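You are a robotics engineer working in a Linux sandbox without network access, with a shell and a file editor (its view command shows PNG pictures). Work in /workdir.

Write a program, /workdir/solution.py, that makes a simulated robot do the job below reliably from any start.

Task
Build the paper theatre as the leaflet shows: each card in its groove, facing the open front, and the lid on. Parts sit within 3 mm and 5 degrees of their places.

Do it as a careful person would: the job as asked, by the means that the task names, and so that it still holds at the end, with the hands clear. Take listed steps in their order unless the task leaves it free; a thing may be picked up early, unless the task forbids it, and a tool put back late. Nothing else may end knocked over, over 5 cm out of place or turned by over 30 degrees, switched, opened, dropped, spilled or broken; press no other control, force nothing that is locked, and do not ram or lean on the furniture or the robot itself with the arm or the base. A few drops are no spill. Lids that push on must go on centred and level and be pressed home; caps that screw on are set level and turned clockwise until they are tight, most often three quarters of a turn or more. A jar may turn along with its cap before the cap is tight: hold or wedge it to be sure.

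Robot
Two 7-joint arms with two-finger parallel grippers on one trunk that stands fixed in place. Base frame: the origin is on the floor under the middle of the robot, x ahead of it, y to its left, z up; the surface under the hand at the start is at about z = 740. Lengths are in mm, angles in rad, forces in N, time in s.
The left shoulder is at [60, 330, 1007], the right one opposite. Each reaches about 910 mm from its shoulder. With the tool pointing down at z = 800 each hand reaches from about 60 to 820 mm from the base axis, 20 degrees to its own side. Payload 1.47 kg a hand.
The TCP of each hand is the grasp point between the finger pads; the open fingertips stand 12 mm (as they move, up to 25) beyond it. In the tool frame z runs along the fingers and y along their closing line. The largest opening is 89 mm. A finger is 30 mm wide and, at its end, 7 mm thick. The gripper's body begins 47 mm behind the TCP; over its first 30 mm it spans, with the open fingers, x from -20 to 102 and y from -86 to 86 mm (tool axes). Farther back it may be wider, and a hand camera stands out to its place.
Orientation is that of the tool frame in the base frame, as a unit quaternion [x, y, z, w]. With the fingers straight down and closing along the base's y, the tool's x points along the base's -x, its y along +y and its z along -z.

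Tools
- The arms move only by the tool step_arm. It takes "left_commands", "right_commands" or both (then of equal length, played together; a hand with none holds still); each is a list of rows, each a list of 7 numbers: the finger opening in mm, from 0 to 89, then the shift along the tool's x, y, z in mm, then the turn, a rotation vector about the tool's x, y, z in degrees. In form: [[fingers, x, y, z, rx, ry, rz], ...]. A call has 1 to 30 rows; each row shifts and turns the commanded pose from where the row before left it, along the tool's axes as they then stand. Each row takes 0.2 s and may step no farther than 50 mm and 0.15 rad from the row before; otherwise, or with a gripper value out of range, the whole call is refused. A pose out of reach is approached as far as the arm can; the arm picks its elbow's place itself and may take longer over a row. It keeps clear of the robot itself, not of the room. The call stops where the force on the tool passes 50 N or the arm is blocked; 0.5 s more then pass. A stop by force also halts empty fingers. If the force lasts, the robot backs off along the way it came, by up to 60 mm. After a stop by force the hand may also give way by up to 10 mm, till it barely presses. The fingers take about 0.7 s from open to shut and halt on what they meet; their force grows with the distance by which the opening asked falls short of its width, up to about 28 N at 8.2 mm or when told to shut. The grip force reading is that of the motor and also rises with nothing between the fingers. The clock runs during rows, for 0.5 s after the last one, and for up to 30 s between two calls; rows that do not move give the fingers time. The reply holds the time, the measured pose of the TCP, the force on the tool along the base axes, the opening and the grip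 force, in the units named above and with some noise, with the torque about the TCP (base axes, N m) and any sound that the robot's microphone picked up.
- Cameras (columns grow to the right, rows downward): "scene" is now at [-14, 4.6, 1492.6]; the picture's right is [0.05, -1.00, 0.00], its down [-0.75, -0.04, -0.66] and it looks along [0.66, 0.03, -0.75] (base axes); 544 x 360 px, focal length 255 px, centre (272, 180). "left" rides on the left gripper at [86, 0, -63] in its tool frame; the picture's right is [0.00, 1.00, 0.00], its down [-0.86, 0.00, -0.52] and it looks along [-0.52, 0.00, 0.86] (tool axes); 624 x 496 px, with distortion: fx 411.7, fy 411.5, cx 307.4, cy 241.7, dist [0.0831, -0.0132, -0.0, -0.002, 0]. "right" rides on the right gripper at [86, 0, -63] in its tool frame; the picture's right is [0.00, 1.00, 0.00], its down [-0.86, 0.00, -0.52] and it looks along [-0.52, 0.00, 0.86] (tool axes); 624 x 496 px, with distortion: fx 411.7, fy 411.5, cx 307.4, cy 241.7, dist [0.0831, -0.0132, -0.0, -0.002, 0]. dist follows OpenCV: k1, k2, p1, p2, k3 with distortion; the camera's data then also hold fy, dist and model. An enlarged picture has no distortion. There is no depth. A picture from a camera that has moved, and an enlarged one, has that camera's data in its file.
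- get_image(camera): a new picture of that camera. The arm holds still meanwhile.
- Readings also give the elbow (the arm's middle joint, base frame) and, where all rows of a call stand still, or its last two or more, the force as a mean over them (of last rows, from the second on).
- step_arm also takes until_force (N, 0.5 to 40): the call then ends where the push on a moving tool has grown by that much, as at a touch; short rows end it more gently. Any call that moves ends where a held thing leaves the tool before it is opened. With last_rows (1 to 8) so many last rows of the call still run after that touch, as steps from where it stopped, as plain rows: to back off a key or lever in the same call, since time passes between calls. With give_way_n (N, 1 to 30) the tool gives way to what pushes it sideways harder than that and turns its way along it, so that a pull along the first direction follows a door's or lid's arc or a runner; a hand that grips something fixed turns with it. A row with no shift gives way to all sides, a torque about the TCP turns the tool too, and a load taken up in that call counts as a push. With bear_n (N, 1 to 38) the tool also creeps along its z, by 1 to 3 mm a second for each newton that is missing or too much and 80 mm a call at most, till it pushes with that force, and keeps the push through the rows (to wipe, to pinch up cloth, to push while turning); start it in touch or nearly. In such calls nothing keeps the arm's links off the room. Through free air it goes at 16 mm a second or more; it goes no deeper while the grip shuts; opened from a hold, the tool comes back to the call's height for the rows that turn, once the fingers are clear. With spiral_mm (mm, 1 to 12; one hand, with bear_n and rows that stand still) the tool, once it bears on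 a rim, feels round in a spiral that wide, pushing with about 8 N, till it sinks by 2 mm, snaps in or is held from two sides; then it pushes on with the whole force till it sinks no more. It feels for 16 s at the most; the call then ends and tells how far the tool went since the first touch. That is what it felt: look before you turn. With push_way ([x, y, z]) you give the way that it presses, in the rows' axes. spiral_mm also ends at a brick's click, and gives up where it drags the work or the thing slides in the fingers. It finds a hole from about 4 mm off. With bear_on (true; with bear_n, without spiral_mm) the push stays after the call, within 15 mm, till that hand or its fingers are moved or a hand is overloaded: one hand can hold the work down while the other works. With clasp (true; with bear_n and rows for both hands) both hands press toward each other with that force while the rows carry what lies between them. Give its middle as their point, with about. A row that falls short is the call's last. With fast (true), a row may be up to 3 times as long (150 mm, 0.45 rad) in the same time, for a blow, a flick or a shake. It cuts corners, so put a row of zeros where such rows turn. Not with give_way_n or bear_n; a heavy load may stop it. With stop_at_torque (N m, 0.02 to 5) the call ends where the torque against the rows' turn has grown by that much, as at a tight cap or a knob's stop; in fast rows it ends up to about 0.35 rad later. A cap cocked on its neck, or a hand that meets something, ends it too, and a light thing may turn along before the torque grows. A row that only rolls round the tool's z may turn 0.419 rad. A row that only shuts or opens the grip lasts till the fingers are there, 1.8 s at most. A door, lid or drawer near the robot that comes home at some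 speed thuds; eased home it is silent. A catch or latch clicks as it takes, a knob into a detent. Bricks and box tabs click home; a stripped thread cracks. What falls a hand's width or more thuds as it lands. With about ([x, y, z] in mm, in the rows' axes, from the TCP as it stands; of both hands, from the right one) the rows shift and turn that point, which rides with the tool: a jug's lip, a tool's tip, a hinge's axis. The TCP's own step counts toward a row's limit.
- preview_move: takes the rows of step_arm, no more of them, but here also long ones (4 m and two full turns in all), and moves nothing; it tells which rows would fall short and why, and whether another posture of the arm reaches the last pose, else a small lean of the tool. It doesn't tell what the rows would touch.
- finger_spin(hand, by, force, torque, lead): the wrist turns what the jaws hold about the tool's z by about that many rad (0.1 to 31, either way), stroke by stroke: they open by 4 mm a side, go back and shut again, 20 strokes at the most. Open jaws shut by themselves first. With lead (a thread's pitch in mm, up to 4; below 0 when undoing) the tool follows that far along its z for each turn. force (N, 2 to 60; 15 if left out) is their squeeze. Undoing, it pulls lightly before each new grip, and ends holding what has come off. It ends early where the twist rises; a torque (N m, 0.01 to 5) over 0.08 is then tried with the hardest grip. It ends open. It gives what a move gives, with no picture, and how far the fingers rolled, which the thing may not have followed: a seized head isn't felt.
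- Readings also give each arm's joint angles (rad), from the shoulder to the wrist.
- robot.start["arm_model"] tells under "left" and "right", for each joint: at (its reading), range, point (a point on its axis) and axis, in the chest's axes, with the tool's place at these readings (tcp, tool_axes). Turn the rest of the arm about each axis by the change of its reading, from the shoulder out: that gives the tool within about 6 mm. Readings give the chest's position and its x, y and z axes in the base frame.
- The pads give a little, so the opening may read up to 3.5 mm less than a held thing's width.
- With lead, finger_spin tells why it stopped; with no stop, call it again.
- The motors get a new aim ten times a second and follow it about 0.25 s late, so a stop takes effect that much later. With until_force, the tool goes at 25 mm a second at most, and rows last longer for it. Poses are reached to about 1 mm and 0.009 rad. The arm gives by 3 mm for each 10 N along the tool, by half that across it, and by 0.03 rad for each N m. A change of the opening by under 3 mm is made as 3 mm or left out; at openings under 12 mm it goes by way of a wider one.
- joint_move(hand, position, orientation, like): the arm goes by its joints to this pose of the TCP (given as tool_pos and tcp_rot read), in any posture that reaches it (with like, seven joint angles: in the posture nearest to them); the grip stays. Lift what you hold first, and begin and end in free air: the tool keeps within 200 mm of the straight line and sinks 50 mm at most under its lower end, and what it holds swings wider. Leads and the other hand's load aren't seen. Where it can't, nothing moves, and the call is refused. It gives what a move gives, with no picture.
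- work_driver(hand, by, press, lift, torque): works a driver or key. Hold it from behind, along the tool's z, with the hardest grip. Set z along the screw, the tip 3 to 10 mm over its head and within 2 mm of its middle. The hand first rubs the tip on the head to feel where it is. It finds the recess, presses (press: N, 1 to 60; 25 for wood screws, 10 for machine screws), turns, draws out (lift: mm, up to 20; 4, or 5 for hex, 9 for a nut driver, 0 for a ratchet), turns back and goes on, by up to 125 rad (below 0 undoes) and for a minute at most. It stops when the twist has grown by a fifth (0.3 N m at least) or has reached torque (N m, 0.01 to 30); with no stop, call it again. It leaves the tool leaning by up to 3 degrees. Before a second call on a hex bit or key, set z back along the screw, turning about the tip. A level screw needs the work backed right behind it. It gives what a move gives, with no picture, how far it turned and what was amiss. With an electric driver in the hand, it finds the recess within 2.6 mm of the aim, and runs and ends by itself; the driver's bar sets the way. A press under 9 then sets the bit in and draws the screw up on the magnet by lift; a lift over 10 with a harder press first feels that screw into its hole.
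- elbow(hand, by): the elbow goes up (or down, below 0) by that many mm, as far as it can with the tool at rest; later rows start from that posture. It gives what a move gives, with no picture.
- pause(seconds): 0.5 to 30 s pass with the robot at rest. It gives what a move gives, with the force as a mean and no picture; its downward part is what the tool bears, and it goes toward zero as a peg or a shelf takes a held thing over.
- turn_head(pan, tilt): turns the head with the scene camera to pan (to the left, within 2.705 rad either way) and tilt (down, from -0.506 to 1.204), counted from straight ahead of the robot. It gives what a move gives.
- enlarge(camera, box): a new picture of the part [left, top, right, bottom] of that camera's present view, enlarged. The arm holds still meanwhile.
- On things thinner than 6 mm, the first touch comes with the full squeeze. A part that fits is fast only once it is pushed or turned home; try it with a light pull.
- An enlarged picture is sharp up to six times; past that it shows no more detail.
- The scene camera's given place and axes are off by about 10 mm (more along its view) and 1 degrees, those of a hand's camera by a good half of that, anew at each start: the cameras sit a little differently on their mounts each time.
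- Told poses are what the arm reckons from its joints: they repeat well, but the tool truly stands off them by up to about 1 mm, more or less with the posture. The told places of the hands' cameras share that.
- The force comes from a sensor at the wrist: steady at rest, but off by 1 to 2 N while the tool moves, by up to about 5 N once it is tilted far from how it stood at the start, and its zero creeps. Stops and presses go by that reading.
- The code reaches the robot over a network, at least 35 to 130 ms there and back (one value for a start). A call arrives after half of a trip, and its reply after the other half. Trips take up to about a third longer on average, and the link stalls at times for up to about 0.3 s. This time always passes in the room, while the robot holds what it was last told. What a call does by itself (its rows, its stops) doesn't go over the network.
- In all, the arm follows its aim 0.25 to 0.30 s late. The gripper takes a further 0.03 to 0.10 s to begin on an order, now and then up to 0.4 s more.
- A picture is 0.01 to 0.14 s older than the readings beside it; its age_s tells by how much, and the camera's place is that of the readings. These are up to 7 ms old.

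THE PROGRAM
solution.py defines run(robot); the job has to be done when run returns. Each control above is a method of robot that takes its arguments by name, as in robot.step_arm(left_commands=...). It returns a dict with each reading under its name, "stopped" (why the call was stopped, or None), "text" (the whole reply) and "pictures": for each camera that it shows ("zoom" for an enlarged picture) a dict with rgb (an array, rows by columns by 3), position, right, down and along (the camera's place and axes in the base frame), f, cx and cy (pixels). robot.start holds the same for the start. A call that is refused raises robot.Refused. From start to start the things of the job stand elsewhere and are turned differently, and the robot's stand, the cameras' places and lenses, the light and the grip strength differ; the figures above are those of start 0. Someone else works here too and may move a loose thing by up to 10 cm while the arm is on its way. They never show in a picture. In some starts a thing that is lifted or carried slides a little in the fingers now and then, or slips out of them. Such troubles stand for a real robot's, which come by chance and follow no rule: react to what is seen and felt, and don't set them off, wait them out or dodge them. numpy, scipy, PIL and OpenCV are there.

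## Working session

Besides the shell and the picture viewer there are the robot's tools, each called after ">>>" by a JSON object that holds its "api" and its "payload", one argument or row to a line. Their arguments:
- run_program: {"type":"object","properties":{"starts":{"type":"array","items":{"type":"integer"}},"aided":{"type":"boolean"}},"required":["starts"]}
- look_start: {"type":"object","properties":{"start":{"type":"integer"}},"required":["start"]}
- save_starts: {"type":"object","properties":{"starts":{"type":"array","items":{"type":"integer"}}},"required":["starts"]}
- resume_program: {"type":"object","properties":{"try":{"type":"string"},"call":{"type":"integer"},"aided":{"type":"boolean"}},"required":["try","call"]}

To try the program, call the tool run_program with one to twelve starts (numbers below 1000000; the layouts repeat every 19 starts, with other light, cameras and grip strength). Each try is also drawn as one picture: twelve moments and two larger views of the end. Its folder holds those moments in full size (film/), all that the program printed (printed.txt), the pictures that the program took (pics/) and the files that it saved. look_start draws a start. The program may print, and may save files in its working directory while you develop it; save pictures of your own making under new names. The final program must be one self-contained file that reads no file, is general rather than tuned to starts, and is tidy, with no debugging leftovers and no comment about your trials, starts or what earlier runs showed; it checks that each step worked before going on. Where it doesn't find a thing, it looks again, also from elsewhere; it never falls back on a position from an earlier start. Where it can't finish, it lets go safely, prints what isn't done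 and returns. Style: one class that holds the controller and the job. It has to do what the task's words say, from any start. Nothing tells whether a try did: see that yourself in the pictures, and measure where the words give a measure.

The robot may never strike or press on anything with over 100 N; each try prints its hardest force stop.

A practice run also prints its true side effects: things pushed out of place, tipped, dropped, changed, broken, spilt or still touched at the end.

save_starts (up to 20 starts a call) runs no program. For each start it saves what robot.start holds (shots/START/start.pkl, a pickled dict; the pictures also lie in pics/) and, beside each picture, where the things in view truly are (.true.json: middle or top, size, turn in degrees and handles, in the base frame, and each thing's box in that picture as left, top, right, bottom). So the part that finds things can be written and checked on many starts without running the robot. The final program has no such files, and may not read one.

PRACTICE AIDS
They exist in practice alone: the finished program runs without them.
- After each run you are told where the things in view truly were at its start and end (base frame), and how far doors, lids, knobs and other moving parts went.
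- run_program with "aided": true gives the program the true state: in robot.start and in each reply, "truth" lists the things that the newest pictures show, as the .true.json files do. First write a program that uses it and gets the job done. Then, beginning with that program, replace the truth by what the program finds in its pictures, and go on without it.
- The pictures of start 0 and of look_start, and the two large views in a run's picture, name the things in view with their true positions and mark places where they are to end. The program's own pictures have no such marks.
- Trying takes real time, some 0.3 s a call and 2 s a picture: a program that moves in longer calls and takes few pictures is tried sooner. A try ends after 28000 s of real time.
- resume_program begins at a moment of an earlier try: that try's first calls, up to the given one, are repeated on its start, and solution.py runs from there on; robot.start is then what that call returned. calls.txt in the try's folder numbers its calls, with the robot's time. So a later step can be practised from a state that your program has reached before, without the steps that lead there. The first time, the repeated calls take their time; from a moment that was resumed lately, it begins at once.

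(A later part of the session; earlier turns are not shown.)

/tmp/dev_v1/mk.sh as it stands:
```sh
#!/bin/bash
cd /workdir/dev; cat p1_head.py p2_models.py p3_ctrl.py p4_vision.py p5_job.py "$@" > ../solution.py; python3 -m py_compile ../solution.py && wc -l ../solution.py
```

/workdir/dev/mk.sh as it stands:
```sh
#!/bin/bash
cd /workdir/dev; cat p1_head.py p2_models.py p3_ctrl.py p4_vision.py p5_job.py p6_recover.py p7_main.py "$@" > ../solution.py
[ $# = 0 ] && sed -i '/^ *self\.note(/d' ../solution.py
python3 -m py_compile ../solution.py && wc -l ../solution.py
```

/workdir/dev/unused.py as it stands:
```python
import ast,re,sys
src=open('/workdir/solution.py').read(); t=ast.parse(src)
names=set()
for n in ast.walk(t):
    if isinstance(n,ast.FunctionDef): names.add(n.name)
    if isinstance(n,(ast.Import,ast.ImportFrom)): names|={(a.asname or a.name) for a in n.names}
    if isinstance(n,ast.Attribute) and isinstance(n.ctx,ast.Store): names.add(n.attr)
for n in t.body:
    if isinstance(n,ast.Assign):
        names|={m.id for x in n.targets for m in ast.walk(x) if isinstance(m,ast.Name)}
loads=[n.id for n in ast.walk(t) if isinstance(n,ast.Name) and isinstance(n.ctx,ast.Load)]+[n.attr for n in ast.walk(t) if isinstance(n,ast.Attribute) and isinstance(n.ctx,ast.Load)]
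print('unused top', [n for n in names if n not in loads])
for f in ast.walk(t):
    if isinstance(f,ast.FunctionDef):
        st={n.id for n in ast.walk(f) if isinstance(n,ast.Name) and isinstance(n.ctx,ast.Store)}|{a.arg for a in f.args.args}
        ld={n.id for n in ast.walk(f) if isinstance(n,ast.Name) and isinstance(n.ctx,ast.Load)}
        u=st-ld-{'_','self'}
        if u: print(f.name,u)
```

```bash
cd /workdir/dev; ./mk.sh; awk 'length>120' ../solution.py; python3 unused.py; wc -l ../solution.py; sed -n 1,420p ../solution.py
```

```text
1661 ../solution.py
unused top ['__init__', 'run']
1661 ../solution.py
"""Builds the paper theatre: seven cards into their grooves, back to front, then the lid."""
from collections import namedtuple
from contextlib import contextmanager, suppress
from functools import cache
from heapq import heappop, heappush
from itertools import product

import cv2
import numpy as np
from scipy.spatial import ConvexHull
from scipy.spatial.transform import Rotation
from scipy.stats import siegelslopes

SIDE = {"left": 1, "right": -1}
OTHER = {"left": "right", "right": "left"}
UP = np.array([0.0, 0.0, 1.0])
TABLE = 740.0
OPEN = 89.0

# A way to take a fallen card; scoop is the card's length from the edge taken, or 0 for a pinch.
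Hold = namedtuple("Hold", "cost opening depth scoop pose")


def frame(position=(0, 0, 0), turn=(0, 0, 0)):
    """A pose as a 4 x 4 matrix, from a position and a rotation vector in degrees."""
    pose = np.eye(4)
    pose[:3, :3] = Rotation.from_rotvec(np.radians(turn)).as_matrix()
    pose[:3, 3] = position
    return pose


def upright(position, yaw):
    return frame(position, (0, 0, yaw))


def pointing_down(position, yaw):
    return upright(position, yaw) @ frame(turn=(0, 180, 0))


def turn_of(pose):
    return np.degrees(Rotation.from_matrix(pose[:3, :3]).as_rotvec())


def yaw_of(pose):
    return np.degrees(np.arctan2(-pose[0, 1], pose[1, 1]))


def wrap(angle):
    return (angle + 180.0) % 360.0 - 180.0


def levelled(pose, height=TABLE):
    return upright((*pose[:2, 3], height), yaw_of(pose))


def apart(first, second):
    """Distance in mm and angle in degrees between two poses."""
    gap = np.linalg.inv(first) @ second
    return np.array([np.linalg.norm(gap[:3, 3]), np.linalg.norm(turn_of(gap))])


def carry(pose, points):
    return np.asarray(points, float) @ pose[:3, :3].T + pose[:3, 3]


def shifted(pose, shift):
    return frame(shift) @ pose


def turned(pose, turn, about=None):
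    """The pose turned by a rotation vector in base axes, about a point or its own origin."""
    about = pose[:3, 3] if about is None else np.asarray(about)
    return frame(about, turn) @ frame(-about) @ pose


inv = np.linalg.inv
norm = np.linalg.norm

# The kit, in mm. Every part's x runs along its width, y to its back and z up.
# The case's origin is under its middle, a card's in its middle, the lid's on its top face.
ORDER = ["sky", "mountain", "pine", "cottage", "orchard", "fence", "arch"]
CASE_X, CASE_Y, CASE_Z = 68.6, 55.95, 102.7
WALL_X, WALL_Y, RIB_X, FLOOR = 60.85, 50.1, 56.15, 12.0
GROOVES = [42.0 - 15.0 * i for i in range(7)]
CARD = np.array([60.0, 0.75, 45.0])
LID_X, LID_Y, LID_PLATE, LID_HEIGHT, KNOB = 72.5, 59.7, 4.0, 12.0, 22.0
LID_PLAY = 0.8
LID_HOME = frame(UP * (CASE_Z + LID_PLATE))
PAPER_X, PAPER_Y = 66.5, 53.7
ROSES = [(-50, 31), (10, 42), (-21, -15), (-46, -27), (-6, -33), (23, -23), (22, -38),
         (44, -34), (51, -15)]
BOARD_X, BOARD_Y, BOARD, STAND = 140.0, 150.0, 6.0, 12.0
STANDS = {"big set": {"mountain": (70, -42), "pine": (-70, 39), "orchard": (-70, -116), "arch": (70, 116)},
          "small set": {"sky": (70, 114), "cottage": (75, 19), "fence": (-65, 64)}}
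FINGERTIP, PINCH, DEEP = 25.0, 20.0, 10.0
TRAVEL = TABLE + 235.0

# The floor plan on which grasps and slides are tried, and the robot's own body in it.
PLAN_LOW, PLAN_SIZE, CELL = np.array([-200.0, -800.0]), (650, 950), 2.0
BODY = [((-300, -485, 0), (185, 485, TABLE + 25)), ((-300, -480, 0), (10, 480, 1500)),
        ((0, 230, 0), (160, 430, 1100)), ((0, -430, 0), (160, -230, 1100))]

# What tells a card's top and front: a colour, places (x, z) that have it, places that lack it.
MARKS = {"sky": ("fence", [(26, 20), (29, 15), (-38, 22), (-24, 14), (45, 26)], [(-26, -20), (38, -22)]),
         "mountain": ("mountain", [(-22, 1), (-18, 4), (-14, 7)], [(22, 4), (17, 6), (-30, 22), (25, 22)]),
         "pine": ("pine", [(-13, -14), (-13, -8), (45, -14), (45, -5)], [(13, -14), (-45, -12), (13, 26)]),
         "cottage": ("cottage", [(10, 1), (20, -7), (23, -11)], [(-10, 1), (-20, -6), (-23, -14), (0, 28)]),
         "orchard": ("orchard", [(-42, 3), (-34, 23), (-48, 17)], [(42, 3), (34, 20), (46, 17)]),
         "fence": ("fence", [(-20, -28), (-14, -28)], [(20, -28), (14, -28), (20, 28), (-14, 28)]),
         "arch": ("rose", [(-46, 31), (46, 31), (-36, 36), (36, 36)], [(-46, -31), (46, -31)])}

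# Colours as (log red/green, log blue/green).
COLOURS = {"sky": (-0.31, 0.55), "mountain": (0.32, 0.55), "pine": (-0.85, -0.01),
           "cottage": (1.2, 0.23), "orchard": (-0.51, -0.45), "fence": (0.2, -1.07),
           "rose": (1.05, 0.2), "wood": (0.15, -0.27)}

# How far a pose may be off, in its own axes: three shifts in mm and three turns in degrees.
FIXED = np.full(6, 1e-3)
STANDING = np.array([15, 15, 0.4, 0.2, 0.2, 8])
ROUGH = np.array([15, 15, 8, 1.5, 1.5, 8])
LEANING = np.array([15, 15, 1, 2.5, 0.5, 8])
PINCHED = np.array([5, 1, 5, 1, 4, 1])
SLOTTED = np.array([0.05, 0.2, 5, 0.1, 1, 0.1])
FALLEN = np.array([6, 6, 6, 6, 6, 6])
BY_KNOB = np.array([4, 4, 5, 4, 4, 5])
UNKNOWN_MOUNT = np.array([8, 8, 10, 0.8, 0.8, 0.8])
KNOWN_MOUNT = np.array([3, 3, 3, 0.3, 0.3, 0.3])


def line(start, end, count):
    return np.linspace(start, end, 2 * count + 1)[1::2]


def edge_model(edges, **rest):
    """Samples edges given as (start, end, samples, way to the side with more of the tone)."""
    points = np.vstack([line(a, b, count) for a, b, count, _ in edges])
    counts = [edge[2] for edge in edges]
    along = np.repeat([np.subtract(b, a) / norm(np.subtract(b, a)) for a, b, _, _ in edges], counts, 0)
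    toward = np.repeat([np.zeros(3) if edge[3] is None else edge[3] for edge in edges], counts, 0)
    return {"points": points, "along": along, "toward": toward, "channels": np.eye(3), **rest}


def case_model():
    x, y, z = CASE_X, CASE_Y, CASE_Z
    edges = [((-x, y, z), (x, y, z), 14, None), ((-WALL_X, WALL_Y, z), (WALL_X, WALL_Y, z), 14, None),
             ((-x, y, 0), (x, y, 0), 10, None), ((-x, -y, 0), (x, -y, 0), 10, None),
             ((-RIB_X, -y, FLOOR), (RIB_X, -y, FLOOR), 8, None),
             ((-RIB_X, WALL_Y, FLOOR), (RIB_X, WALL_Y, FLOOR), 6, None)]
    boxes = [((-x, WALL_Y, 0), (x, y, z)), ((-x, -y, 0), (x, y, FLOOR))]
    fine, rib_top, taper = [], z - 0.8, z - 6.0
    for s in (-1, 1):
        edges += [((s * x, -y, z), (s * x, y, z), 14, None), ((s * x, -y, 0), (s * x, y, 0), 10, None),
                  ((s * WALL_X, -y, z), (s * WALL_X, WALL_Y, z), 14, None),
                  ((s * x, -y, 0), (s * x, -y, z), 10, None), ((s * x, y, 0), (s * x, y, z), 10, None),
                  ((s * RIB_X, -y, FLOOR), (s * RIB_X, -y, taper), 8, None),
                  ((s * x, -y, z), (s * WALL_X, -y, z), 2, None)]
        boxes += [np.sort([(s * WALL_X, -y, 0), (s * x, y, z)], 0),
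                  np.sort([(s * RIB_X, -y, 0), (s * x, y, taper)], 0)]
        for groove in GROOVES:
            for e in (-1, 1):
                slot, mouth = groove + 1.23 * e, groove + 3.26 * e
                edges.append(((s * RIB_X, slot, FLOOR), (s * RIB_X, slot, taper), 3, (0, e, 0)))
                fine.append(((s * RIB_X, mouth, rib_top), (s * WALL_X, mouth, rib_top), 1, (0, e, 0)))
            if groove != GROOVES[-1]:
                fine.append(((s * RIB_X, groove - 4, rib_top), (s * RIB_X, groove - 11, rib_top), 1, None))
    model = edge_model(edges + fine, boxes=boxes, tone="light", full=0.35)
    model["bold"] = np.abs(model["toward"]).sum(1) == 0
    return model


def slab_model(half, middle, counts, outward, **rest):
    """A box that shows by its outline; outward is 1 where the tone lies outside it, else -1."""
    edges, faces = [], []
    for axis, count in enumerate(counts):
        along, first, second = np.roll(np.eye(3), -axis, 0)
        for a, b in ((-1, -1), (-1, 1), (1, -1), (1, 1)):
            out = a * first + b * second
            edges.append((middle + (out - along) * half, middle + (out + along) * half, count, out * outward))
            faces += [(a * first, b * second)] * count
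    return edge_model(edges, faces=np.array(faces), **rest)


def rectangle(x, y, count):
    corners = [(-x, -y, 0), (x, -y, 0), (x, y, 0), (-x, y, 0)]
    return np.vstack([line(corners[i - 1], corners[i], count) for i in range(4)])


def board_model(stands):
    half = np.array([BOARD_X, BOARD_Y, BOARD / 2])
    middles = [np.array([x, y, BOARD + STAND / 2]) for x, y in stands.values()]
    boxes = [(UP * half - half, UP * half + half)] + [(m - (31, 9, STAND / 2), m + (31, 9, STAND / 2)) for m in middles]
    probes = [("wood", rectangle(BOARD_X + 12, BOARD_Y + 12, 10), 1.0),
              ("wood", rectangle(BOARD_X - 12, BOARD_Y - 12, 10), -1.0)]
    return slab_model(half, UP * half, (24, 24, 1), 1, boxes=boxes, tone="wood", probes=probes, full=0.7)


def card_model(name, in_stand):
    bars = [line((-58, 0, 39), (58, 0, 39), 10)]
    around = [line((-58, 0, 53), (58, 0, 53), 10)]
    for s in (-1, 1):
        bars += [line((s * 56, 0, -44), (s * 56, 0, 36), 8), line((s * 36, 0, -41), (s * 58, 0, -41), 2)]
        around += [line((s * 67, 0, -40), (s * 67, 0, 45), 8), line((s * 36, 0, -53), (s * 58, 0, -53), 2)]
    window = np.vstack([line((-42, 0, z), (42, 0, z), 6) for z in (-15, 0, 15)])
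    probes = [(name, np.vstack(bars), 1.0), (name, np.vstack(around), -0.7)]
    if name == "sky":
        probes = [(name, np.vstack(bars + [window]), 1.0), (name, np.vstack(around), -1.0)]
    if name == "arch":
        probes = [(name, np.vstack(bars), 1.3), (name, np.vstack(around), -0.65), (name, window, -0.65),
                  ("rose", np.array([(-46, 0, 32), (46, 0, 32)]), 0.4)]
    boxes = [(-CARD, CARD)]
    if in_stand:
        boxes.append(((-31, -9, -46), (31, 9, -33)))
        probes += [("wood", line((-28, -7, -35), (28, -7, -35), 6), 0.5),
                   ("wood", line((-28, -26, -45), (28, -26, -45), 6), -0.5)]
    return slab_model(CARD, 0, (14, 1, 12), -1, boxes=boxes, tone=name, probes=probes,
                      full=0.9 if in_stand else 0.55)


def lid_model():
    edges = []
    for s in (-1, 1):
        edges += [((s * PAPER_X, -PAPER_Y, 0), (s * PAPER_X, PAPER_Y, 0), 24, (s, 0, 0)),
                  ((-PAPER_X, s * PAPER_Y, 0), (PAPER_X, s * PAPER_Y, 0), 28, (0, s, 0))]
    roses = np.c_[ROSES, np.zeros(len(ROSES))]
    bare = np.array([(-25, 35, 0), (-25, 15, 0), (30, 20, 0), (50, 35, 0), (50, 12, 0), (-52, 2, 0)])
    rim = np.vstack([line(a, b, 5) for a, b, _, _ in edges])
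    probes = [("rose", roses, 1.0), ("rose", bare, -1.0),
              ("wood", rim * 1.05, 0.3), ("wood", rim * 0.93, -0.3)]
    boxes = [((-LID_X, -LID_Y, -LID_HEIGHT), (LID_X, LID_Y, 0)), ((-12, -12, 0), (12, 12, KNOB + 1))]
    return edge_model(edges, boxes=boxes, tone="warm", probes=probes, full=1.05,
                      channels=np.array([[1.0], [0.0], [-1.0]]))


def fingertip(opening):
    """How far the fingertips stand beyond the tool's point."""
    return FINGERTIP - 0.0021 * (opening - 15.0) ** 2


def gripper_boxes(opening):
    half, tip = opening / 2, fingertip(opening)
    boxes = [((-40, -45, -200), (40, 45, -47))]
    for s in (-1, 1):
        boxes += [np.sort([(-17, s * half, -50), (17, s * (half + 9), tip + 1)], 0),
                  np.sort([(-17, s * half, -50), (17, s * (half + 18), tip - 14)], 0),
                  np.sort([(-19, s * half, -60), (19, s * (half + 30), tip - 40)], 0)]
    return boxes


def project(view, points):
    """Pixels of points given in the camera's frame."""
    depth = np.maximum(points[..., 2], 1.0)
    x, y = points[..., 0] / depth, points[..., 1] / depth
    k1, k2, p1, p2, k3 = view["dist"]
    r = np.minimum(x * x + y * y, 2.0)
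    gain = 1 + r * (k1 + r * (k2 + r * k3))
    bent = [x * gain + 2 * p1 * x * y + p2 * (r + 2 * x * x), y * gain + p1 * (r + 2 * y * y) + 2 * p2 * x * y]
    return np.stack(bent, -1) * view["focal"] + view["centre"]


def sample(image, pixels):
    grid = pixels.reshape(len(pixels), -1, 2).astype(np.float32)
    values = cv2.remap(image, grid, None, cv2.INTER_LINEAR)
    return values.reshape(pixels.shape[:-1] + image.shape[2:])


def hidden(points, eye, boxes):
    """Which points the boxes hide from the eye."""
    rays = (eye - points)[:, None] + 1e-9
    boxes = np.asarray(boxes, float)
    low = (boxes[:, 0] + 0.25 - points[:, None]) / rays
    high = (boxes[:, 1] - 0.25 - points[:, None]) / rays
    enter, leave = np.minimum(low, high).max(2), np.maximum(low, high).min(2)
    return ((enter < leave) & (leave > 0) & (enter < 1)).any(1)


def white_balance(view):
    """Gains that give the table's wood its usual colour; None where too little of it shows."""
    table = np.mgrid[300:800:10, -450:650:10, TABLE:TABLE + 1].reshape(3, -1).T
    logs = np.log(sample(view["image"], project(view, carry(inv(view["told"]), table))) + 8)
    casts = (logs - logs[:, [1]] - (0.14, 0, -0.23))[logs[:, 1] > 4.2]
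    if len(casts) < 600:
        return None
    alike = norm(casts[::10, None] - casts, axis=2) < 0.05
    common_and_warm = alike.sum(1) * np.exp(casts[::10] @ (1.5, 0, -1.5))
    return np.exp(-np.median(casts[alike[common_and_warm.argmax()]], 0))


def tone(view, name):
    """A picture of how much each pixel has of a colour or quality."""
    if name not in view["tones"]:
        image = view["image"]
        logs = np.log(image + 8)
        red, blue = logs[..., 0] - logs[..., 1], logs[..., 2] - logs[..., 1]
        if name == "light":
            result = logs[..., 1]
        elif name == "warm":
            result = (image[..., 0] - image[..., 2]) / 100
        elif name == "arch":
            bright = np.clip((logs[..., 1] - np.median(logs[..., 1]) + 0.6) / 0.9, 0, 1)
            result = bright * np.clip(2.4 - np.hypot(red, blue) / 0.11, 0, 1)
        elif name == "white":
            wooden = (tone(view, "wood") > 0.5) & (image[..., 1] > 70)
            off = [value - (np.median(value[wooden]) if wooden.any() else usual)
                   for value, usual in ((red, 0.14), (blue, -0.23), (logs[..., 1], 5.0))]
            result = np.clip(2.5 - np.hypot((off[0] + 0.125) / 0.022, (off[1] - 0.2) / 0.04), 0, 1) * (off[2] > -0.6)
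            result[image.min(2) > 230] = 1
        else:
            size = norm(COLOURS[name])
            a, b = np.array(COLOURS[name]) / size
            depth, off = (red * a + blue * b) / size, red * b - blue * a
            result = np.clip(depth / 0.3 - 1.2, 0, 1) * np.exp(-(off / 0.24) ** 4)
        view["tones"][name] = result.astype(np.float32)
    return view["tones"][name]


def edge_field(view, blur):
    """Strength and doubled direction of the edges between wooden surfaces and their ground."""
    light = tone(view, "light")
    dx, dy = (cv2.Sobel(light, cv2.CV_32F, *order) / 8 for order in ((1, 0), (0, 1)))
    power = cv2.GaussianBlur(dx * dx + dy * dy, (0, 0), 1.0) + 0.015 ** 2
    field = np.dstack([dx * dx - dy * dy, 2 * dx * dy]) / power[..., None]
    wooden = cv2.dilate(cv2.GaussianBlur(tone(view, "wood"), (0, 0), 1.5), np.ones((5, 5)))
    return cv2.GaussianBlur(field * wooden[..., None], (0, 0), blur) * blur ** 0.5


def find_edges(view, model, pixels, normals, polarity, reach):
    """Offset along each normal to the likeliest edge within reach, and that edge's weight."""
    steps = np.arange(-reach - 2, reach + 2.01, 0.5)
    tangents = normals[:, ::-1] * (1, -1)
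    grid = (pixels[:, None, None] + steps[:, None, None] * normals[:, None, None]
            + np.linspace(-2.5, 2.5, 5)[:, None] * tangents[:, None, None])
    profile = sample(view["image"], grid).mean(2) @ model["channels"]
    slope = norm(profile[:, 2:] - profile[:, :-2], axis=2)[:, 1:-1]
    shade = sample(tone(view, model["tone"]), grid).mean(2)
    agrees = ((shade[:, 4:] - shade[:, :-4]) * polarity[:, None] > 0.02) | (polarity == 0)[:, None]
    steps, middle = steps[3:-3], slope[:, 1:-1]
    peak = (middle >= slope[:, :-2]) & (middle > slope[:, 2:]) & agrees[:, 1:-1] & (middle > 2)
    score = peak * np.minimum(middle, 10 + 0.15 * middle) * np.exp(-1.5 * (steps / reach) ** 2)
    rows, best = np.arange(len(pixels)), score.argmax(1)
    before, top, after = (slope[rows, best + i] for i in range(3))
    offset = steps[best] + 0.25 * (before - after) / np.minimum(before - 2 * top + after, -1e-6)
    found = score.max(1) > 0
    return np.where(found, offset, 0.0), found * np.minimum(top / 8, 1)


def colour_distance(view, name):
    """Each pixel's distance from a card's colour, in radians; below zero inside that colour."""
    mask = (tone(view, "white" if name == "arch" else name) > 0.45).astype(np.uint8)
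    mask = cv2.morphologyEx(mask, cv2.MORPH_OPEN, np.ones((3, 3)))
    outside, inside = (cv2.distanceTransform(part, cv2.DIST_L2, 5) for part in (1 - mask, mask))
    return np.clip(outside - inside, -200, 200) / view["focal"][0]


def fit_outline(field, low, step, seeds):
    """Card poses whose outlines lie where a distance on a grid is zero, the best first."""
    random = np.random.default_rng(0)
    outline = np.vstack([card_ring(0, 9), card_ring(-7, 4)])

    def cost(places, turns):
        cells = (places[..., None, :] + outline @ turns.swapaxes(-1, -2) - low) / step
        cells = np.clip(cells + 0.5, 0, np.array(field.shape) - 1).astype(int)
        gaps = field[cells[..., 0], cells[..., 1], cells[..., 2]]
        return np.abs(gaps[..., :36]).mean(-1) + np.clip(4 - gaps[..., 36:], 0, 8).mean(-1)

    turns = Rotation.random(4000, random_state=1).as_matrix()
    places = seeds[random.integers(len(seeds), size=4000)] - turns[:, :, 0] * random.uniform(-60, 60, (4000, 1))
    places -= turns[:, :, 2] * CARD[2]
    for reach, count in zip(np.geomspace(16, 1, 36), np.geomspace(600, 30, 36).astype(int)):
        chosen = np.argsort(cost(places, turns))[:count]
        noise = random.normal(size=(count, 24, 6)) * random.uniform(0, reach, (count, 24, 1))
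        noise[:, 0] = 0
        swings = Rotation.from_rotvec(noise[..., 3:].reshape(-1, 3) / 50).as_matrix().reshape(count, 24, 3, 3)
        places, turns = places[chosen, None] + noise[..., :3], swings @ turns[chosen, None]
        best = np.arange(count), cost(places, turns).argmin(1)
        places, turns = places[best], turns[best]
    poses = np.tile(np.eye(4), (len(places), 1, 1))
    poses[:, :3, :3], poses[:, :3, 3] = turns, places
    return poses[np.argsort(cost(places, turns))]


@cache
def hand_outline(opening):
    """Points on the hand's surface, with the layer of the relief that each is tried against."""
    half, tip = opening / 2, fingertip(opening)
    knuckle = 51 + 0.55 * opening - 0.0017 * opening ** 2
    finger = [(half, tip), (half + 3.3, tip), (half + 6.5, tip), (half + 13.5, tip - 8.5),
              (half, tip - 20), (half + 13.5, tip - 25), (half + 17, tip - 44)]
    fine = [(x, s * y, z) for x in np.linspace(-15, 15, 6) for s in (-1, 1) for y, z in finger]
    fine += [(x, y, tip) for x in (-15, 0, 15) for y in np.linspace(-half, half, 7)[1:-1]]
    coarse = [(0, s * y, z) for s in (-1, 1)
              for y, z in np.linspace((half + 20, tip - 50), (knuckle - 5, tip - 64 - opening / 8), 3)]
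    coarse += [(0, s * (knuckle - 8), -68) for s in (-1, 1)]
    coarse += [(x, y, z) for y in np.linspace(-44, 44, 6)
               for x, z in ((-16, -50), (2, -50), (20, -50), (-28, -95), (28, -95), (-28, -120), (28, -120))]
    coarse += [(x, y, z) for y in (-15, 15)
               for x, z in ((-54, -86), (-54, -118), (46, -105), (64, -85), (82, -66), (100, -76))]
    coarse += [(x, y, z) for x, y in product((-32, 32), repeat=2) for z in (-150, -190, -230, -280)]
    coarse += [(x, y, z) for x, y in ((45, 0), (0, 45), (-45, 0), (0, -45)) for z in (-130, -170, -210, -250)]
    return np.array(fine + coarse, np.float32), np.repeat([0, 1], [len(fine), len(coarse)])


def relief_of(solids):
    """Heights over the floor plan, as a fine and a coarse layer, of solids given as (pose, boxes)."""
    heights = np.zeros(PLAN_SIZE, np.float32)
    blocks = [carry(pose, list(product(*np.transpose(box)))) for pose, boxes in solids for box in boxes]
    for corners in sorted(blocks, key=lambda corners: corners[:, 2].max()):
        cells = np.round((corners[:, 1::-1] - PLAN_LOW[::-1]) * 16 / CELL).astype(np.int32)
        cv2.fillConvexPoly(heights, cv2.convexHull(cells), float(corners[:, 2].max()), shift=4)
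    return np.array([cv2.dilate(heights, cv2.getStructuringElement(cv2.MORPH_ELLIPSE, (size, size))) + lift
                     for size, lift in ((3, 0), (13, 8))])


def height_at(relief, points, layers=0):
    cells = np.clip((points[..., :2] - PLAN_LOW) / CELL + 0.5, 0, np.array(PLAN_SIZE) - 1).astype(int)
    return relief[layers, cells[..., 0], cells[..., 1]]


def headroom(relief, poses, points, layers=0):
    """How far the lowest of some points, carried by each of the poses, stays over the relief."""
    points = points @ poses[..., :3, :3].swapaxes(-1, -2) + poses[..., None, :3, 3]
```

```bash
cd /workdir/dev; sed -n 420,830p ../solution.py
```

```text
    points = points @ poses[..., :3, :3].swapaxes(-1, -2) + poses[..., None, :3, 3]
    return (points[..., 2] - height_at(relief, points, layers)).min(-1)


def card_ring(inset, count):
    """Points round a card, that far inside its outline."""
    return rectangle(CARD[0] - inset, CARD[2] - inset, count)[:, [0, 2, 1]]


def heading(way):
    return np.degrees(np.arctan2(way[1], way[0]))


def settled(relief, place, yaw):
    """The pose in which a card comes to rest when it is laid flat over a place."""
    points = carry(upright(place, yaw), np.mgrid[-56:56:13j, -41:41:10j, :1].reshape(3, -1).T)
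    points[:, 2] = height_at(relief, points)
    planes = ConvexHull([*points, (*place[:2], -100)]).equations
    planes = planes[planes[:, 2] > 0.01]
    heights = -(planes[:, :2] @ place[:2] + planes[:, 3]) / planes[:, 2]
    flat = upright((*place[:2], heights.min() + CARD[1]), yaw) @ frame(turn=(90, 0, 0))
    return turned(flat, np.degrees(np.cross(UP, planes[heights.argmin(), :3])))


def card_edge(edge):
    """The middle of a card's top (0) or further edges, with x along the edge and z outward."""
    return frame(turn=(0, 90 * edge, 0)) @ frame((0, 0, CARD[0 if edge % 2 else 2]))


def edge_hold(edge, flip, offset=0.0, skew=0.0, bend=0.0, depth=PINCH, aside=0.0):
    """The tool on a card's edge: skewed within the card's plane, bent out of it, tips at a depth."""
    return (card_edge(edge) @ frame((offset, 0, 0), (0, skew, 0)) @ frame(turn=(-bend, 0, 0))
            @ pointing_down((0, aside, FINGERTIP - depth), flip))


def card_holds():
    """The ways to take a fallen card. A pinch takes an edge between the pads.

    A scoop puts one pad under a raised edge or corner, at an angle to the card.
    """
    holds = []
    for edge, flip in product(range(4), (0, 180)):
        half = CARD[2 if edge % 2 else 0]
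        jaws = [(*jaw, depth) for jaw in ((14, 0), (28, 0), (28, -12), (28, 12)) for depth in (PINCH, 8)]
        for offset, skew, (opening, bend, depth) in product(
                np.linspace(10 - half, half - 10, 9), (-40, -20, 0, 20, 40), jaws + [(14, -20, 6), (14, 20, 6)]):
            cost = abs(offset) / 4 + abs(skew) / 2 + 2 * abs(bend) + (28 - opening) / 2 + 3 * (PINCH - depth)
            holds.append(Hold(cost, opening, depth, 0, edge_hold(edge, flip, offset, skew, bend, depth)))
        spots = [(offset, 0) for offset in np.linspace(-half, half, 11)]
        spots += [(end * half, end * skew) for end in (-1, 1) for skew in (22, 45)]
        for (offset, skew), bend, depth in product(spots, range(12, 48, 5), (14, 10, 7, 5, 3)):
            if depth >= DEEP or (abs(offset) < half - 15 and depth * np.sin(np.radians(bend)) > 1.9):
                cost = 40 + abs(offset) * 3 / depth + abs(skew) / 2 + bend + 200 / depth
                opening = 24 if depth * np.tan(np.radians(bend)) > 11 else 18
                pose = edge_hold(edge, flip, offset, skew, bend, depth, opening / 2 - 0.5)
                holds.append(Hold(cost, opening, depth, CARD[0 if edge % 2 else 2] * 2, pose))
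    return holds


class Theatre:
    """The controller and the job.

    A step that another try may mend raises RuntimeError; LookupError means that nothing is left to try.
    """

    def __init__(self, robot):
        self.robot = robot
        self.state = robot.start
        self.opening = {hand: OPEN for hand in SIDE}
        self.aim = {hand: self.tool(hand) for hand in SIDE}
        self.arm = {hand: self.measure_arm(hand) for hand in SIDE}
        self.mount = {camera: np.eye(4) for camera in ("scene", *SIDE)}
        self.gains = dict.fromkeys(self.mount)
        self.models = {"case": case_model(), "lid": lid_model()}
        for name in ORDER:
            self.models[name] = card_model(name, in_stand=False)
            self.models["standing " + name] = card_model(name, in_stand=True)
        for board, stands in STANDS.items():
            self.models[board] = board_model(stands)
        self.card_holds = card_holds()
        self.overview, self.tiles = None, []
        self.place = {}
        self.waiting = list(ORDER)
        self.table, self.edge_places = upright((BODY[0][1][0], 0, TABLE), 0), None
        self.last_seen, self.tried = None, []

    @contextmanager
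    def trying(self):
        """Ends a try at a step where it goes wrong in a way that another try may mend."""
        try:
            yield
        except RuntimeError as trouble:
            print(f"Trying again, as {trouble}.")

    # ------------------------------------------------------------------ arms

    def measure_arm(self, hand):
        """Shoulder, greatest stretch, and the wrist's place behind and beside the tool."""
        model = self.robot.start["arm_model"][hand]
        points, axis = np.array(model["point"]), np.array(model["axis"][6])
        wrist = points[5] - model["tcp"]
        return {"shoulder": points[1] + self.robot.start["chest position"],
                "stretch": norm(points[3] - points[1]) + norm(points[4] - points[3]),
                "behind": abs(wrist @ axis), "beside": norm(np.cross(wrist, axis))}

    def tool(self, hand):
        pose = frame(self.state[hand + "_tool_pos"])
        pose[:3, :3] = Rotation.from_quat(self.state[hand + "_tcp_rot"]).as_matrix()
        return pose

    def spare_reach(self, hand, pose):
        arm, axis = self.arm[hand], pose[..., :3, 2]
        line = pose[..., :3, 3] - arm["behind"] * axis - arm["shoulder"]
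        across = norm(np.cross(line, axis), axis=-1) - arm["beside"]
        return arm["stretch"] - 13.0 - np.hypot((line * axis).sum(-1), across)

    def can_reach(self, hand, poses):
        """Which poses are neither too far off nor too near the shoulder, and within the roll's range."""
        line = poses[..., :3, 3] - self.arm[hand]["shoulder"]
        wrist = (line - self.arm[hand]["behind"] * poses[..., :3, 2])[..., :2]
        facing = (poses[..., :2, 0] * wrist).sum(-1) / norm(wrist, axis=-1)
        return ((self.spare_reach(hand, poses) > 0) & (facing > -0.94)
                & (np.minimum(norm(wrist, axis=-1), norm(line[..., :2], axis=-1)) > 235))

    def way_is_open(self, hand, *poses):
        """Asks the robot whether the arm would get through the poses."""
        rows = [[float(value) for value in row] for row in self.rows(hand, poses, 200.0, 30.0)]
        try:
            return "fall short" not in self.robot.preview_move(**{hand + "_commands": rows})["text"]
        except self.robot.Refused:
            return False

    def leaned(self, hand, pose, outward=None, about=None):
        """The pose with the wrist leaned toward the shoulder just as far as reach asks."""
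        if outward is None:
            outward = pose[:3, 3] - self.arm[hand]["shoulder"]
        axis = np.cross(outward, UP)
        for lean in np.arange(0.0, 45.0, 0.5):
            trial = turned(pose, axis / norm(axis) * lean, about)
            if self.spare_reach(hand, trial) >= 0:
                return trial
        raise RuntimeError(f"a place is out of the {hand} arm's reach")

    def split(self, hand, pose):
        """Position, tilt, yaw and wrist roll; the yaw is counted on through the roll's range."""
        axis = np.cross(-UP, pose[:3, 2])
        tilt = axis / max(norm(axis), 1e-9) * np.degrees(np.arccos(np.clip(-pose[2, 2], -1, 1)))
        line = pose[:3, 3] - self.arm[hand]["shoulder"]
        bearing = heading(line)
        roll = wrap(yaw_of(turned(pose, -tilt)) - bearing - 180.0)
        return np.r_[pose[:3, 3], tilt, bearing + 180.0 + roll], roll

    def rows(self, hand, poses, step, turn=8.0):
        """Rows of step_arm that lead through the poses."""
        last = self.aim[hand]
        start, roll = self.split(hand, last)
        joint = SIDE[hand] * np.degrees(self.state[hand + "_joint angles"][6])
        start[6] += 360.0 * round((joint - roll) / 360.0)
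        rows = []
        for pose in poses:
            end = self.split(hand, pose)[0]
            if abs(wrap(end[6] - start[6])) < 20:
                end[6] = start[6] + wrap(end[6] - start[6])
            way = end - start
            count = int(np.ceil(max(norm(way[:3]) / step, (norm(way[3:6]) + abs(way[6])) / turn, 1)))
            for i in range(1, count + 1):
                at = start + way * i / count
                here = turned(pointing_down(at[:3], at[6]), at[3:6])
                change = inv(last) @ here
                rows.append([self.opening[hand], *change[:3, 3], *turn_of(change)])
                last = here
            start = end
        return rows

    def play(self, hand, rows, **options):
        for first in range(0, len(rows), 30):
            part = [[float(value) for value in row] for row in rows[first:first + 30]]
            self.state = self.robot.step_arm(**{hand + "_commands": part}, **options)
            if self.state["stopped"]:
                return False
        return True

    def still(self, hand, count=2):
        return [[self.opening[hand], 0, 0, 0, 0, 0, 0]] * count

    def track(self, hand, aim):
        """Notes the commanded pose, which lies within the arm's resolution of the measured one."""
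        tool = self.tool(hand)
        self.aim[hand] = shifted(turned(tool, np.clip(turn_of(aim @ inv(tool)), -0.33, 0.33)),
                                 np.clip(aim[:3, 3] - tool[:3, 3], -0.65, 0.65))

    def move(self, hand, *poses, step=40.0, until=None):
        """Goes through the poses; False where a touch or a loss ended the move early."""
        options = {"until_force": until} if until else {}
        carrying = self.holds(hand)
        arrived = self.play(hand, self.rows(hand, poses, step) + self.still(hand), **options)
        if not arrived:
            self.rest()
        self.track(hand, poses[-1])
        if carrying:
            self.last_seen = self.tool(hand)[:3, 3]
        if arrived and not until and (apart(poses[-1], self.tool(hand)) > (8, 3)).any():
            raise RuntimeError(f"the {hand} arm fell short of its aim")
        return arrived

    def rest(self, seconds=0.5):
        self.state = self.robot.pause(seconds=seconds)

    def grip(self, hand, opening):
        self.opening[hand] = opening
        self.play(hand, self.still(hand, 4))
        self.track(hand, self.aim[hand])
        return self.state[hand + "_finger_gap"]

    def holds(self, hand):
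        return self.opening[hand] == 0 and self.state[hand + "_finger_gap"] > 0.5

    def load(self, hand):
        return -self.state[hand + "_wrist_force"][2]

    def let_go(self, hand):
        """Lowers what a hand holds until it rests, opens the fingers and draws back."""
        if self.holds(hand):
            drop = max(self.aim[hand][2, 3] - TABLE - FINGERTIP, 0)
            self.move(hand, shifted(self.aim[hand], -drop * UP), step=5, until=4)
        if self.opening[hand] == 0:
            self.grip(hand, self.state[hand + "_finger_gap"] + 18)
        self.move(hand, self.leaned(hand, self.aim[hand] @ frame((0, 0, -35))), step=10)

    def empty_hands(self):
        for hand in filter(self.holds, SIDE):
            self.let_go(hand)

    def parking(self, hand):
        return pointing_down((540, 500 * SIDE[hand], TABLE + 290), 90 * SIDE[hand])

    def unfold(self, hand):
        """From any posture to the parking place, with the elbow up and the wrist mid-range."""
        pose = self.parking(hand)
        try:
            self.state = self.robot.joint_move(
                hand=hand, position=pose[:3, 3].tolist(),
                orientation=Rotation.from_matrix(pose[:3, :3]).as_quat().tolist(),
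                like=[-0.25, 0.15, -0.1, 1.75, 0.0, 1.25, -1.9])
        except self.robot.Refused:
            pass
        self.track(hand, pose)
        self.move(hand, pose)

    # --------------------------------------------------------------- cameras

    def view(self, camera, picture):
        told = frame(picture["position"])
        axes = np.column_stack([picture[axis] for axis in ("right", "down", "along")])
        told[:3, :3] = Rotation.from_matrix(axes).as_matrix()
        view = {"camera": camera, "told": told, "tones": {},
                "image": cv2.GaussianBlur(picture["rgb"].astype(np.float32), (0, 0), 0.7),
                "focal": np.array([picture["f"], picture.get("fy", picture["f"])]),
                "centre": np.array([picture["cx"], picture["cy"]]) - 0.5,
                "dist": picture.get("dist", np.zeros(5)),
                "grippers": [(self.tool(hand), gripper_boxes(self.state[hand + "_finger_gap"]))
                             for hand in SIDE]}
        if self.gains[camera] is None:
            self.gains[camera] = white_balance(view)
        if self.gains[camera] is not None:
            view["image"] *= self.gains[camera]
        return view

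    def look(self, camera):
        return self.view(camera, self.robot.get_image(camera=camera)["pictures"][camera])

    def eye(self, view):
        return view["told"] @ self.mount[view["camera"]]

    def zoom(self, point, width):
        """The scene camera's enlarged view of a field that wide around a point."""
        local = carry(inv(self.eye(self.overview)), point)
        size = np.array(self.overview["image"].shape[1::-1])
        half = size / size[0] * min(width / 2 * self.overview["focal"][0] / local[2], size[0] / 2)
        middle = np.clip(project(self.overview, local), half, size - half)
        box = [int(round(value)) for value in (*(middle - half), *(middle + half))]
        return self.view("scene", self.robot.enlarge(camera="scene", box=box)["pictures"]["zoom"])

    def unhidden(self, view, eye, points, things):
        """Which points are not hidden by the things or by the grippers."""
        solids = [(at, self.models[thing]["boxes"]) for thing, at in things] + view["grippers"]
        return ~np.any([hidden(carry(inv(at), points), carry(inv(at), eye[:3, 3]), boxes)
                        for at, boxes in solids], 0)

    def scan(self, view, name, guess, span, step, turns, axes, screens):
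        """Scores shifts along two axes and turns about the third; gives the peaks, the best first."""
        model, seen = self.models[name], inv(self.eye(view))
        blur = max(0.45 * step * view["focal"][0] / norm(carry(seen, guess[:3, 3])), 1.0)
        line_up = np.arange(-span, span + 0.01, step)
        shifts = np.stack(np.meshgrid(line_up, line_up), -1).reshape(-1, 2) @ axes[:, :2].T
        moved = (shifts @ seen[:3, :3].T).astype(np.float32)[:, None]
        probes = model.get("probes")
        maps = ([cv2.GaussianBlur(tone(view, colour), (0, 0), blur) for colour, _, _ in probes]
                if probes else edge_field(view, blur))
        results = []
        for turn in turns:
            pose = turned(guess, axes[:, 2] * turn)
            local = seen @ pose
            if probes:
                score = sum(weight * sample(image, project(view, carry(local, points) + moved)).mean(1)
                            for image, (_, points, weight) in zip(maps, probes))
            else:
                shown = self.unhidden(view, self.eye(view), carry(pose, model["points"]), [(name, pose), *screens])
                chosen = np.flatnonzero(shown & (model["bold"] | (blur < 2.5)))[::2]
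                if len(chosen) < 8:
                    continue
                points = carry(local, model["points"][chosen])
                way = project(view, points + model["along"][chosen] @ local[:3, :3].T) - project(view, points)
                angle = 2 * np.arctan2(way[:, 1], way[:, 0])
                wanted = -np.column_stack([np.cos(angle), np.sin(angle)])
                score = (sample(maps, project(view, points + moved)) * wanted).sum(2).mean(1)
            square = score.reshape(len(line_up), -1)
            peaks = np.flatnonzero(square >= cv2.dilate(square, np.ones((5, 5))))
            results += [(score[i], shifted(pose, shifts[i])) for i in peaks[np.argsort(-score[peaks])[:5]]]
        return sorted(results, key=lambda result: -result[0])

    def locate(self, view, name, guess, span, swing, spread, lifts=(0,), axes=np.eye(3), screens=()):
        """Looks for a part within span mm and swing degrees of a guess.

        Gives how sure the find is, from 0 to 1, and the pose that fits the picture best.
        """
        step, tries = (8.0, 30 if name == "case" else 4) if span > 60 else (4.0, 3)
        turns = np.linspace(-swing, swing, 2 * int(np.ceil(swing / (7.5 if swing > 30 else 5.0))) + 1)
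        found = self.scan(view, name, guess, 0, 2.0, [0], axes, screens)
        for lift in lifts:
            picked = []
            for _, pose in self.scan(view, name, shifted(guess, axes[:, 2] * lift), span, step, turns, axes, screens):
                if len(picked) < tries and all((apart(other, pose) > (15, 16)).any() for other in picked):
                    picked.append(pose)
                    found += self.scan(view, name, pose, step + 2, 2.0, range(-6, 7, 2), axes, screens)[:1]
        found = sorted(found, key=lambda result: -result[0])[:4 + len(lifts)]
        best = 0.0, guess
        for (score, pose), reaches in product(found, ((8, 5, 3, 2), (4, 3, 3, 2))):
            if score > 0.65 * found[0][0]:
                (pose,), (share,), _ = self.fit([view], [(name, pose, spread)], reaches=reaches, screens=screens)
                sure = share * min(score / self.models[name]["full"], 1.0)
                best = max(best, (sure, pose), key=lambda result: result[0])
        return best

    def match(self, view, eye, name, pose, things, reach):
        """Pairs the part's edge samples that should be in sight with edges in the picture."""
        model, local = self.models[name], inv(eye) @ pose
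        points = model["points"]
        pixels = project(view, carry(local, points))
        shown = ((pixels > reach + 4) & (pixels < np.array(view["image"].shape[1::-1]) - reach - 5)).all(1)
        shown &= self.unhidden(view, eye, carry(pose, points), things)
        if "faces" in model:
            facing = np.einsum("nfk,nk->nf", model["faces"], inv(local)[:3, 3] - points) > 0
            shown &= facing[:, 0] != facing[:, 1]
        if not shown.any():
            return None
        points, pixels = points[shown], pixels[shown]
        normals = (project(view, carry(local, points + model["along"][shown])) - pixels)[:, ::-1] * (-1, 1)
        normals /= norm(normals, axis=1, keepdims=True) + 1e-9
        toward = project(view, carry(local, points + model["toward"][shown])) - pixels
        offset, weight = find_edges(view, model, pixels, normals, np.sign((toward * normals).sum(1)), reach)
        return points, pixels + offset[:, None] * normals, normals, weight

    def fit(self, views, parts, loose=None, reaches=(8, 5, 3, 2), screens=()):
        """Fits parts, given as (name, pose, spread), and the cameras' mounts to the views' edges.

        Gives the poses, the share of each part's edges that were found, and the mounts.
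        Screens are further (name, pose) that only hide things; loose is the mounts' spread.
        """
        cameras = sorted({view["camera"] for view in views})
        origins = [pose for _, pose, _ in parts] + [self.mount[camera] for camera in cameras]
        spread = np.concatenate([spread for _, _, spread in parts]
                                + [(loose or {}).get(camera, FIXED) for camera in cameras])
        change = np.zeros(len(spread))

        def placed(values):
            return [origin @ frame(v[:3], v[3:]) for origin, v in zip(origins, values.reshape(-1, 6))]

        def eye_of(view, poses):
            return view["told"] @ poses[len(parts) + cameras.index(view["camera"])]

        def misses(values):
            poses = placed(values)
            return np.concatenate([
                ((project(view, carry(inv(eye_of(view, poses)) @ poses[i], points)) - pixels) * normals).sum(1)
                for view, i, (points, pixels, normals, _) in pairs])

        for reach in reaches:
            poses = placed(change)
            things = [(part[0], pose) for part, pose in zip(parts, poses)] + list(screens)
            pairs = [(view, i, self.match(view, eye_of(view, poses), part[0], poses[i], things, reach))
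                     for view in views for i, part in enumerate(parts)]
            pairs = [pair for pair in pairs if pair[2] is not None]
            if not pairs:
                return origins[:len(parts)], [0.0] * len(parts), self.mount
            strength = np.concatenate([pair[2][3] for pair in pairs])
            miss = misses(change)
            slopes = np.column_stack([(misses(change + nudge) - miss) / 0.01
                                      for nudge in np.eye(len(change)) * 0.01])
            step = np.zeros(len(change))
            for scale in (0.5 * reach, 0.35 * reach, 0.25 * reach, 0.25 * reach):
                weight = strength / (1 + ((miss + slopes @ step) / scale) ** 2) ** 2 / 0.5
                step = -np.linalg.solve(slopes.T @ (slopes * weight[:, None]) + np.diag(spread ** -2.0),
                                        slopes.T @ (miss * weight) + change / spread ** 2)
            change += step
        good = (np.abs(misses(change)) < 1.2) & (strength > 0)
        owner = np.concatenate([np.full(len(pair[2][3]), pair[1]) for pair in pairs])
        shares = [good[owner == i].sum() / max((owner == i).sum(), 20) for i in range(len(parts))]
        poses = placed(change)
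        return poses[:len(parts)], shares, {**self.mount, **dict(zip(cameras, poses[len(parts):]))}
```

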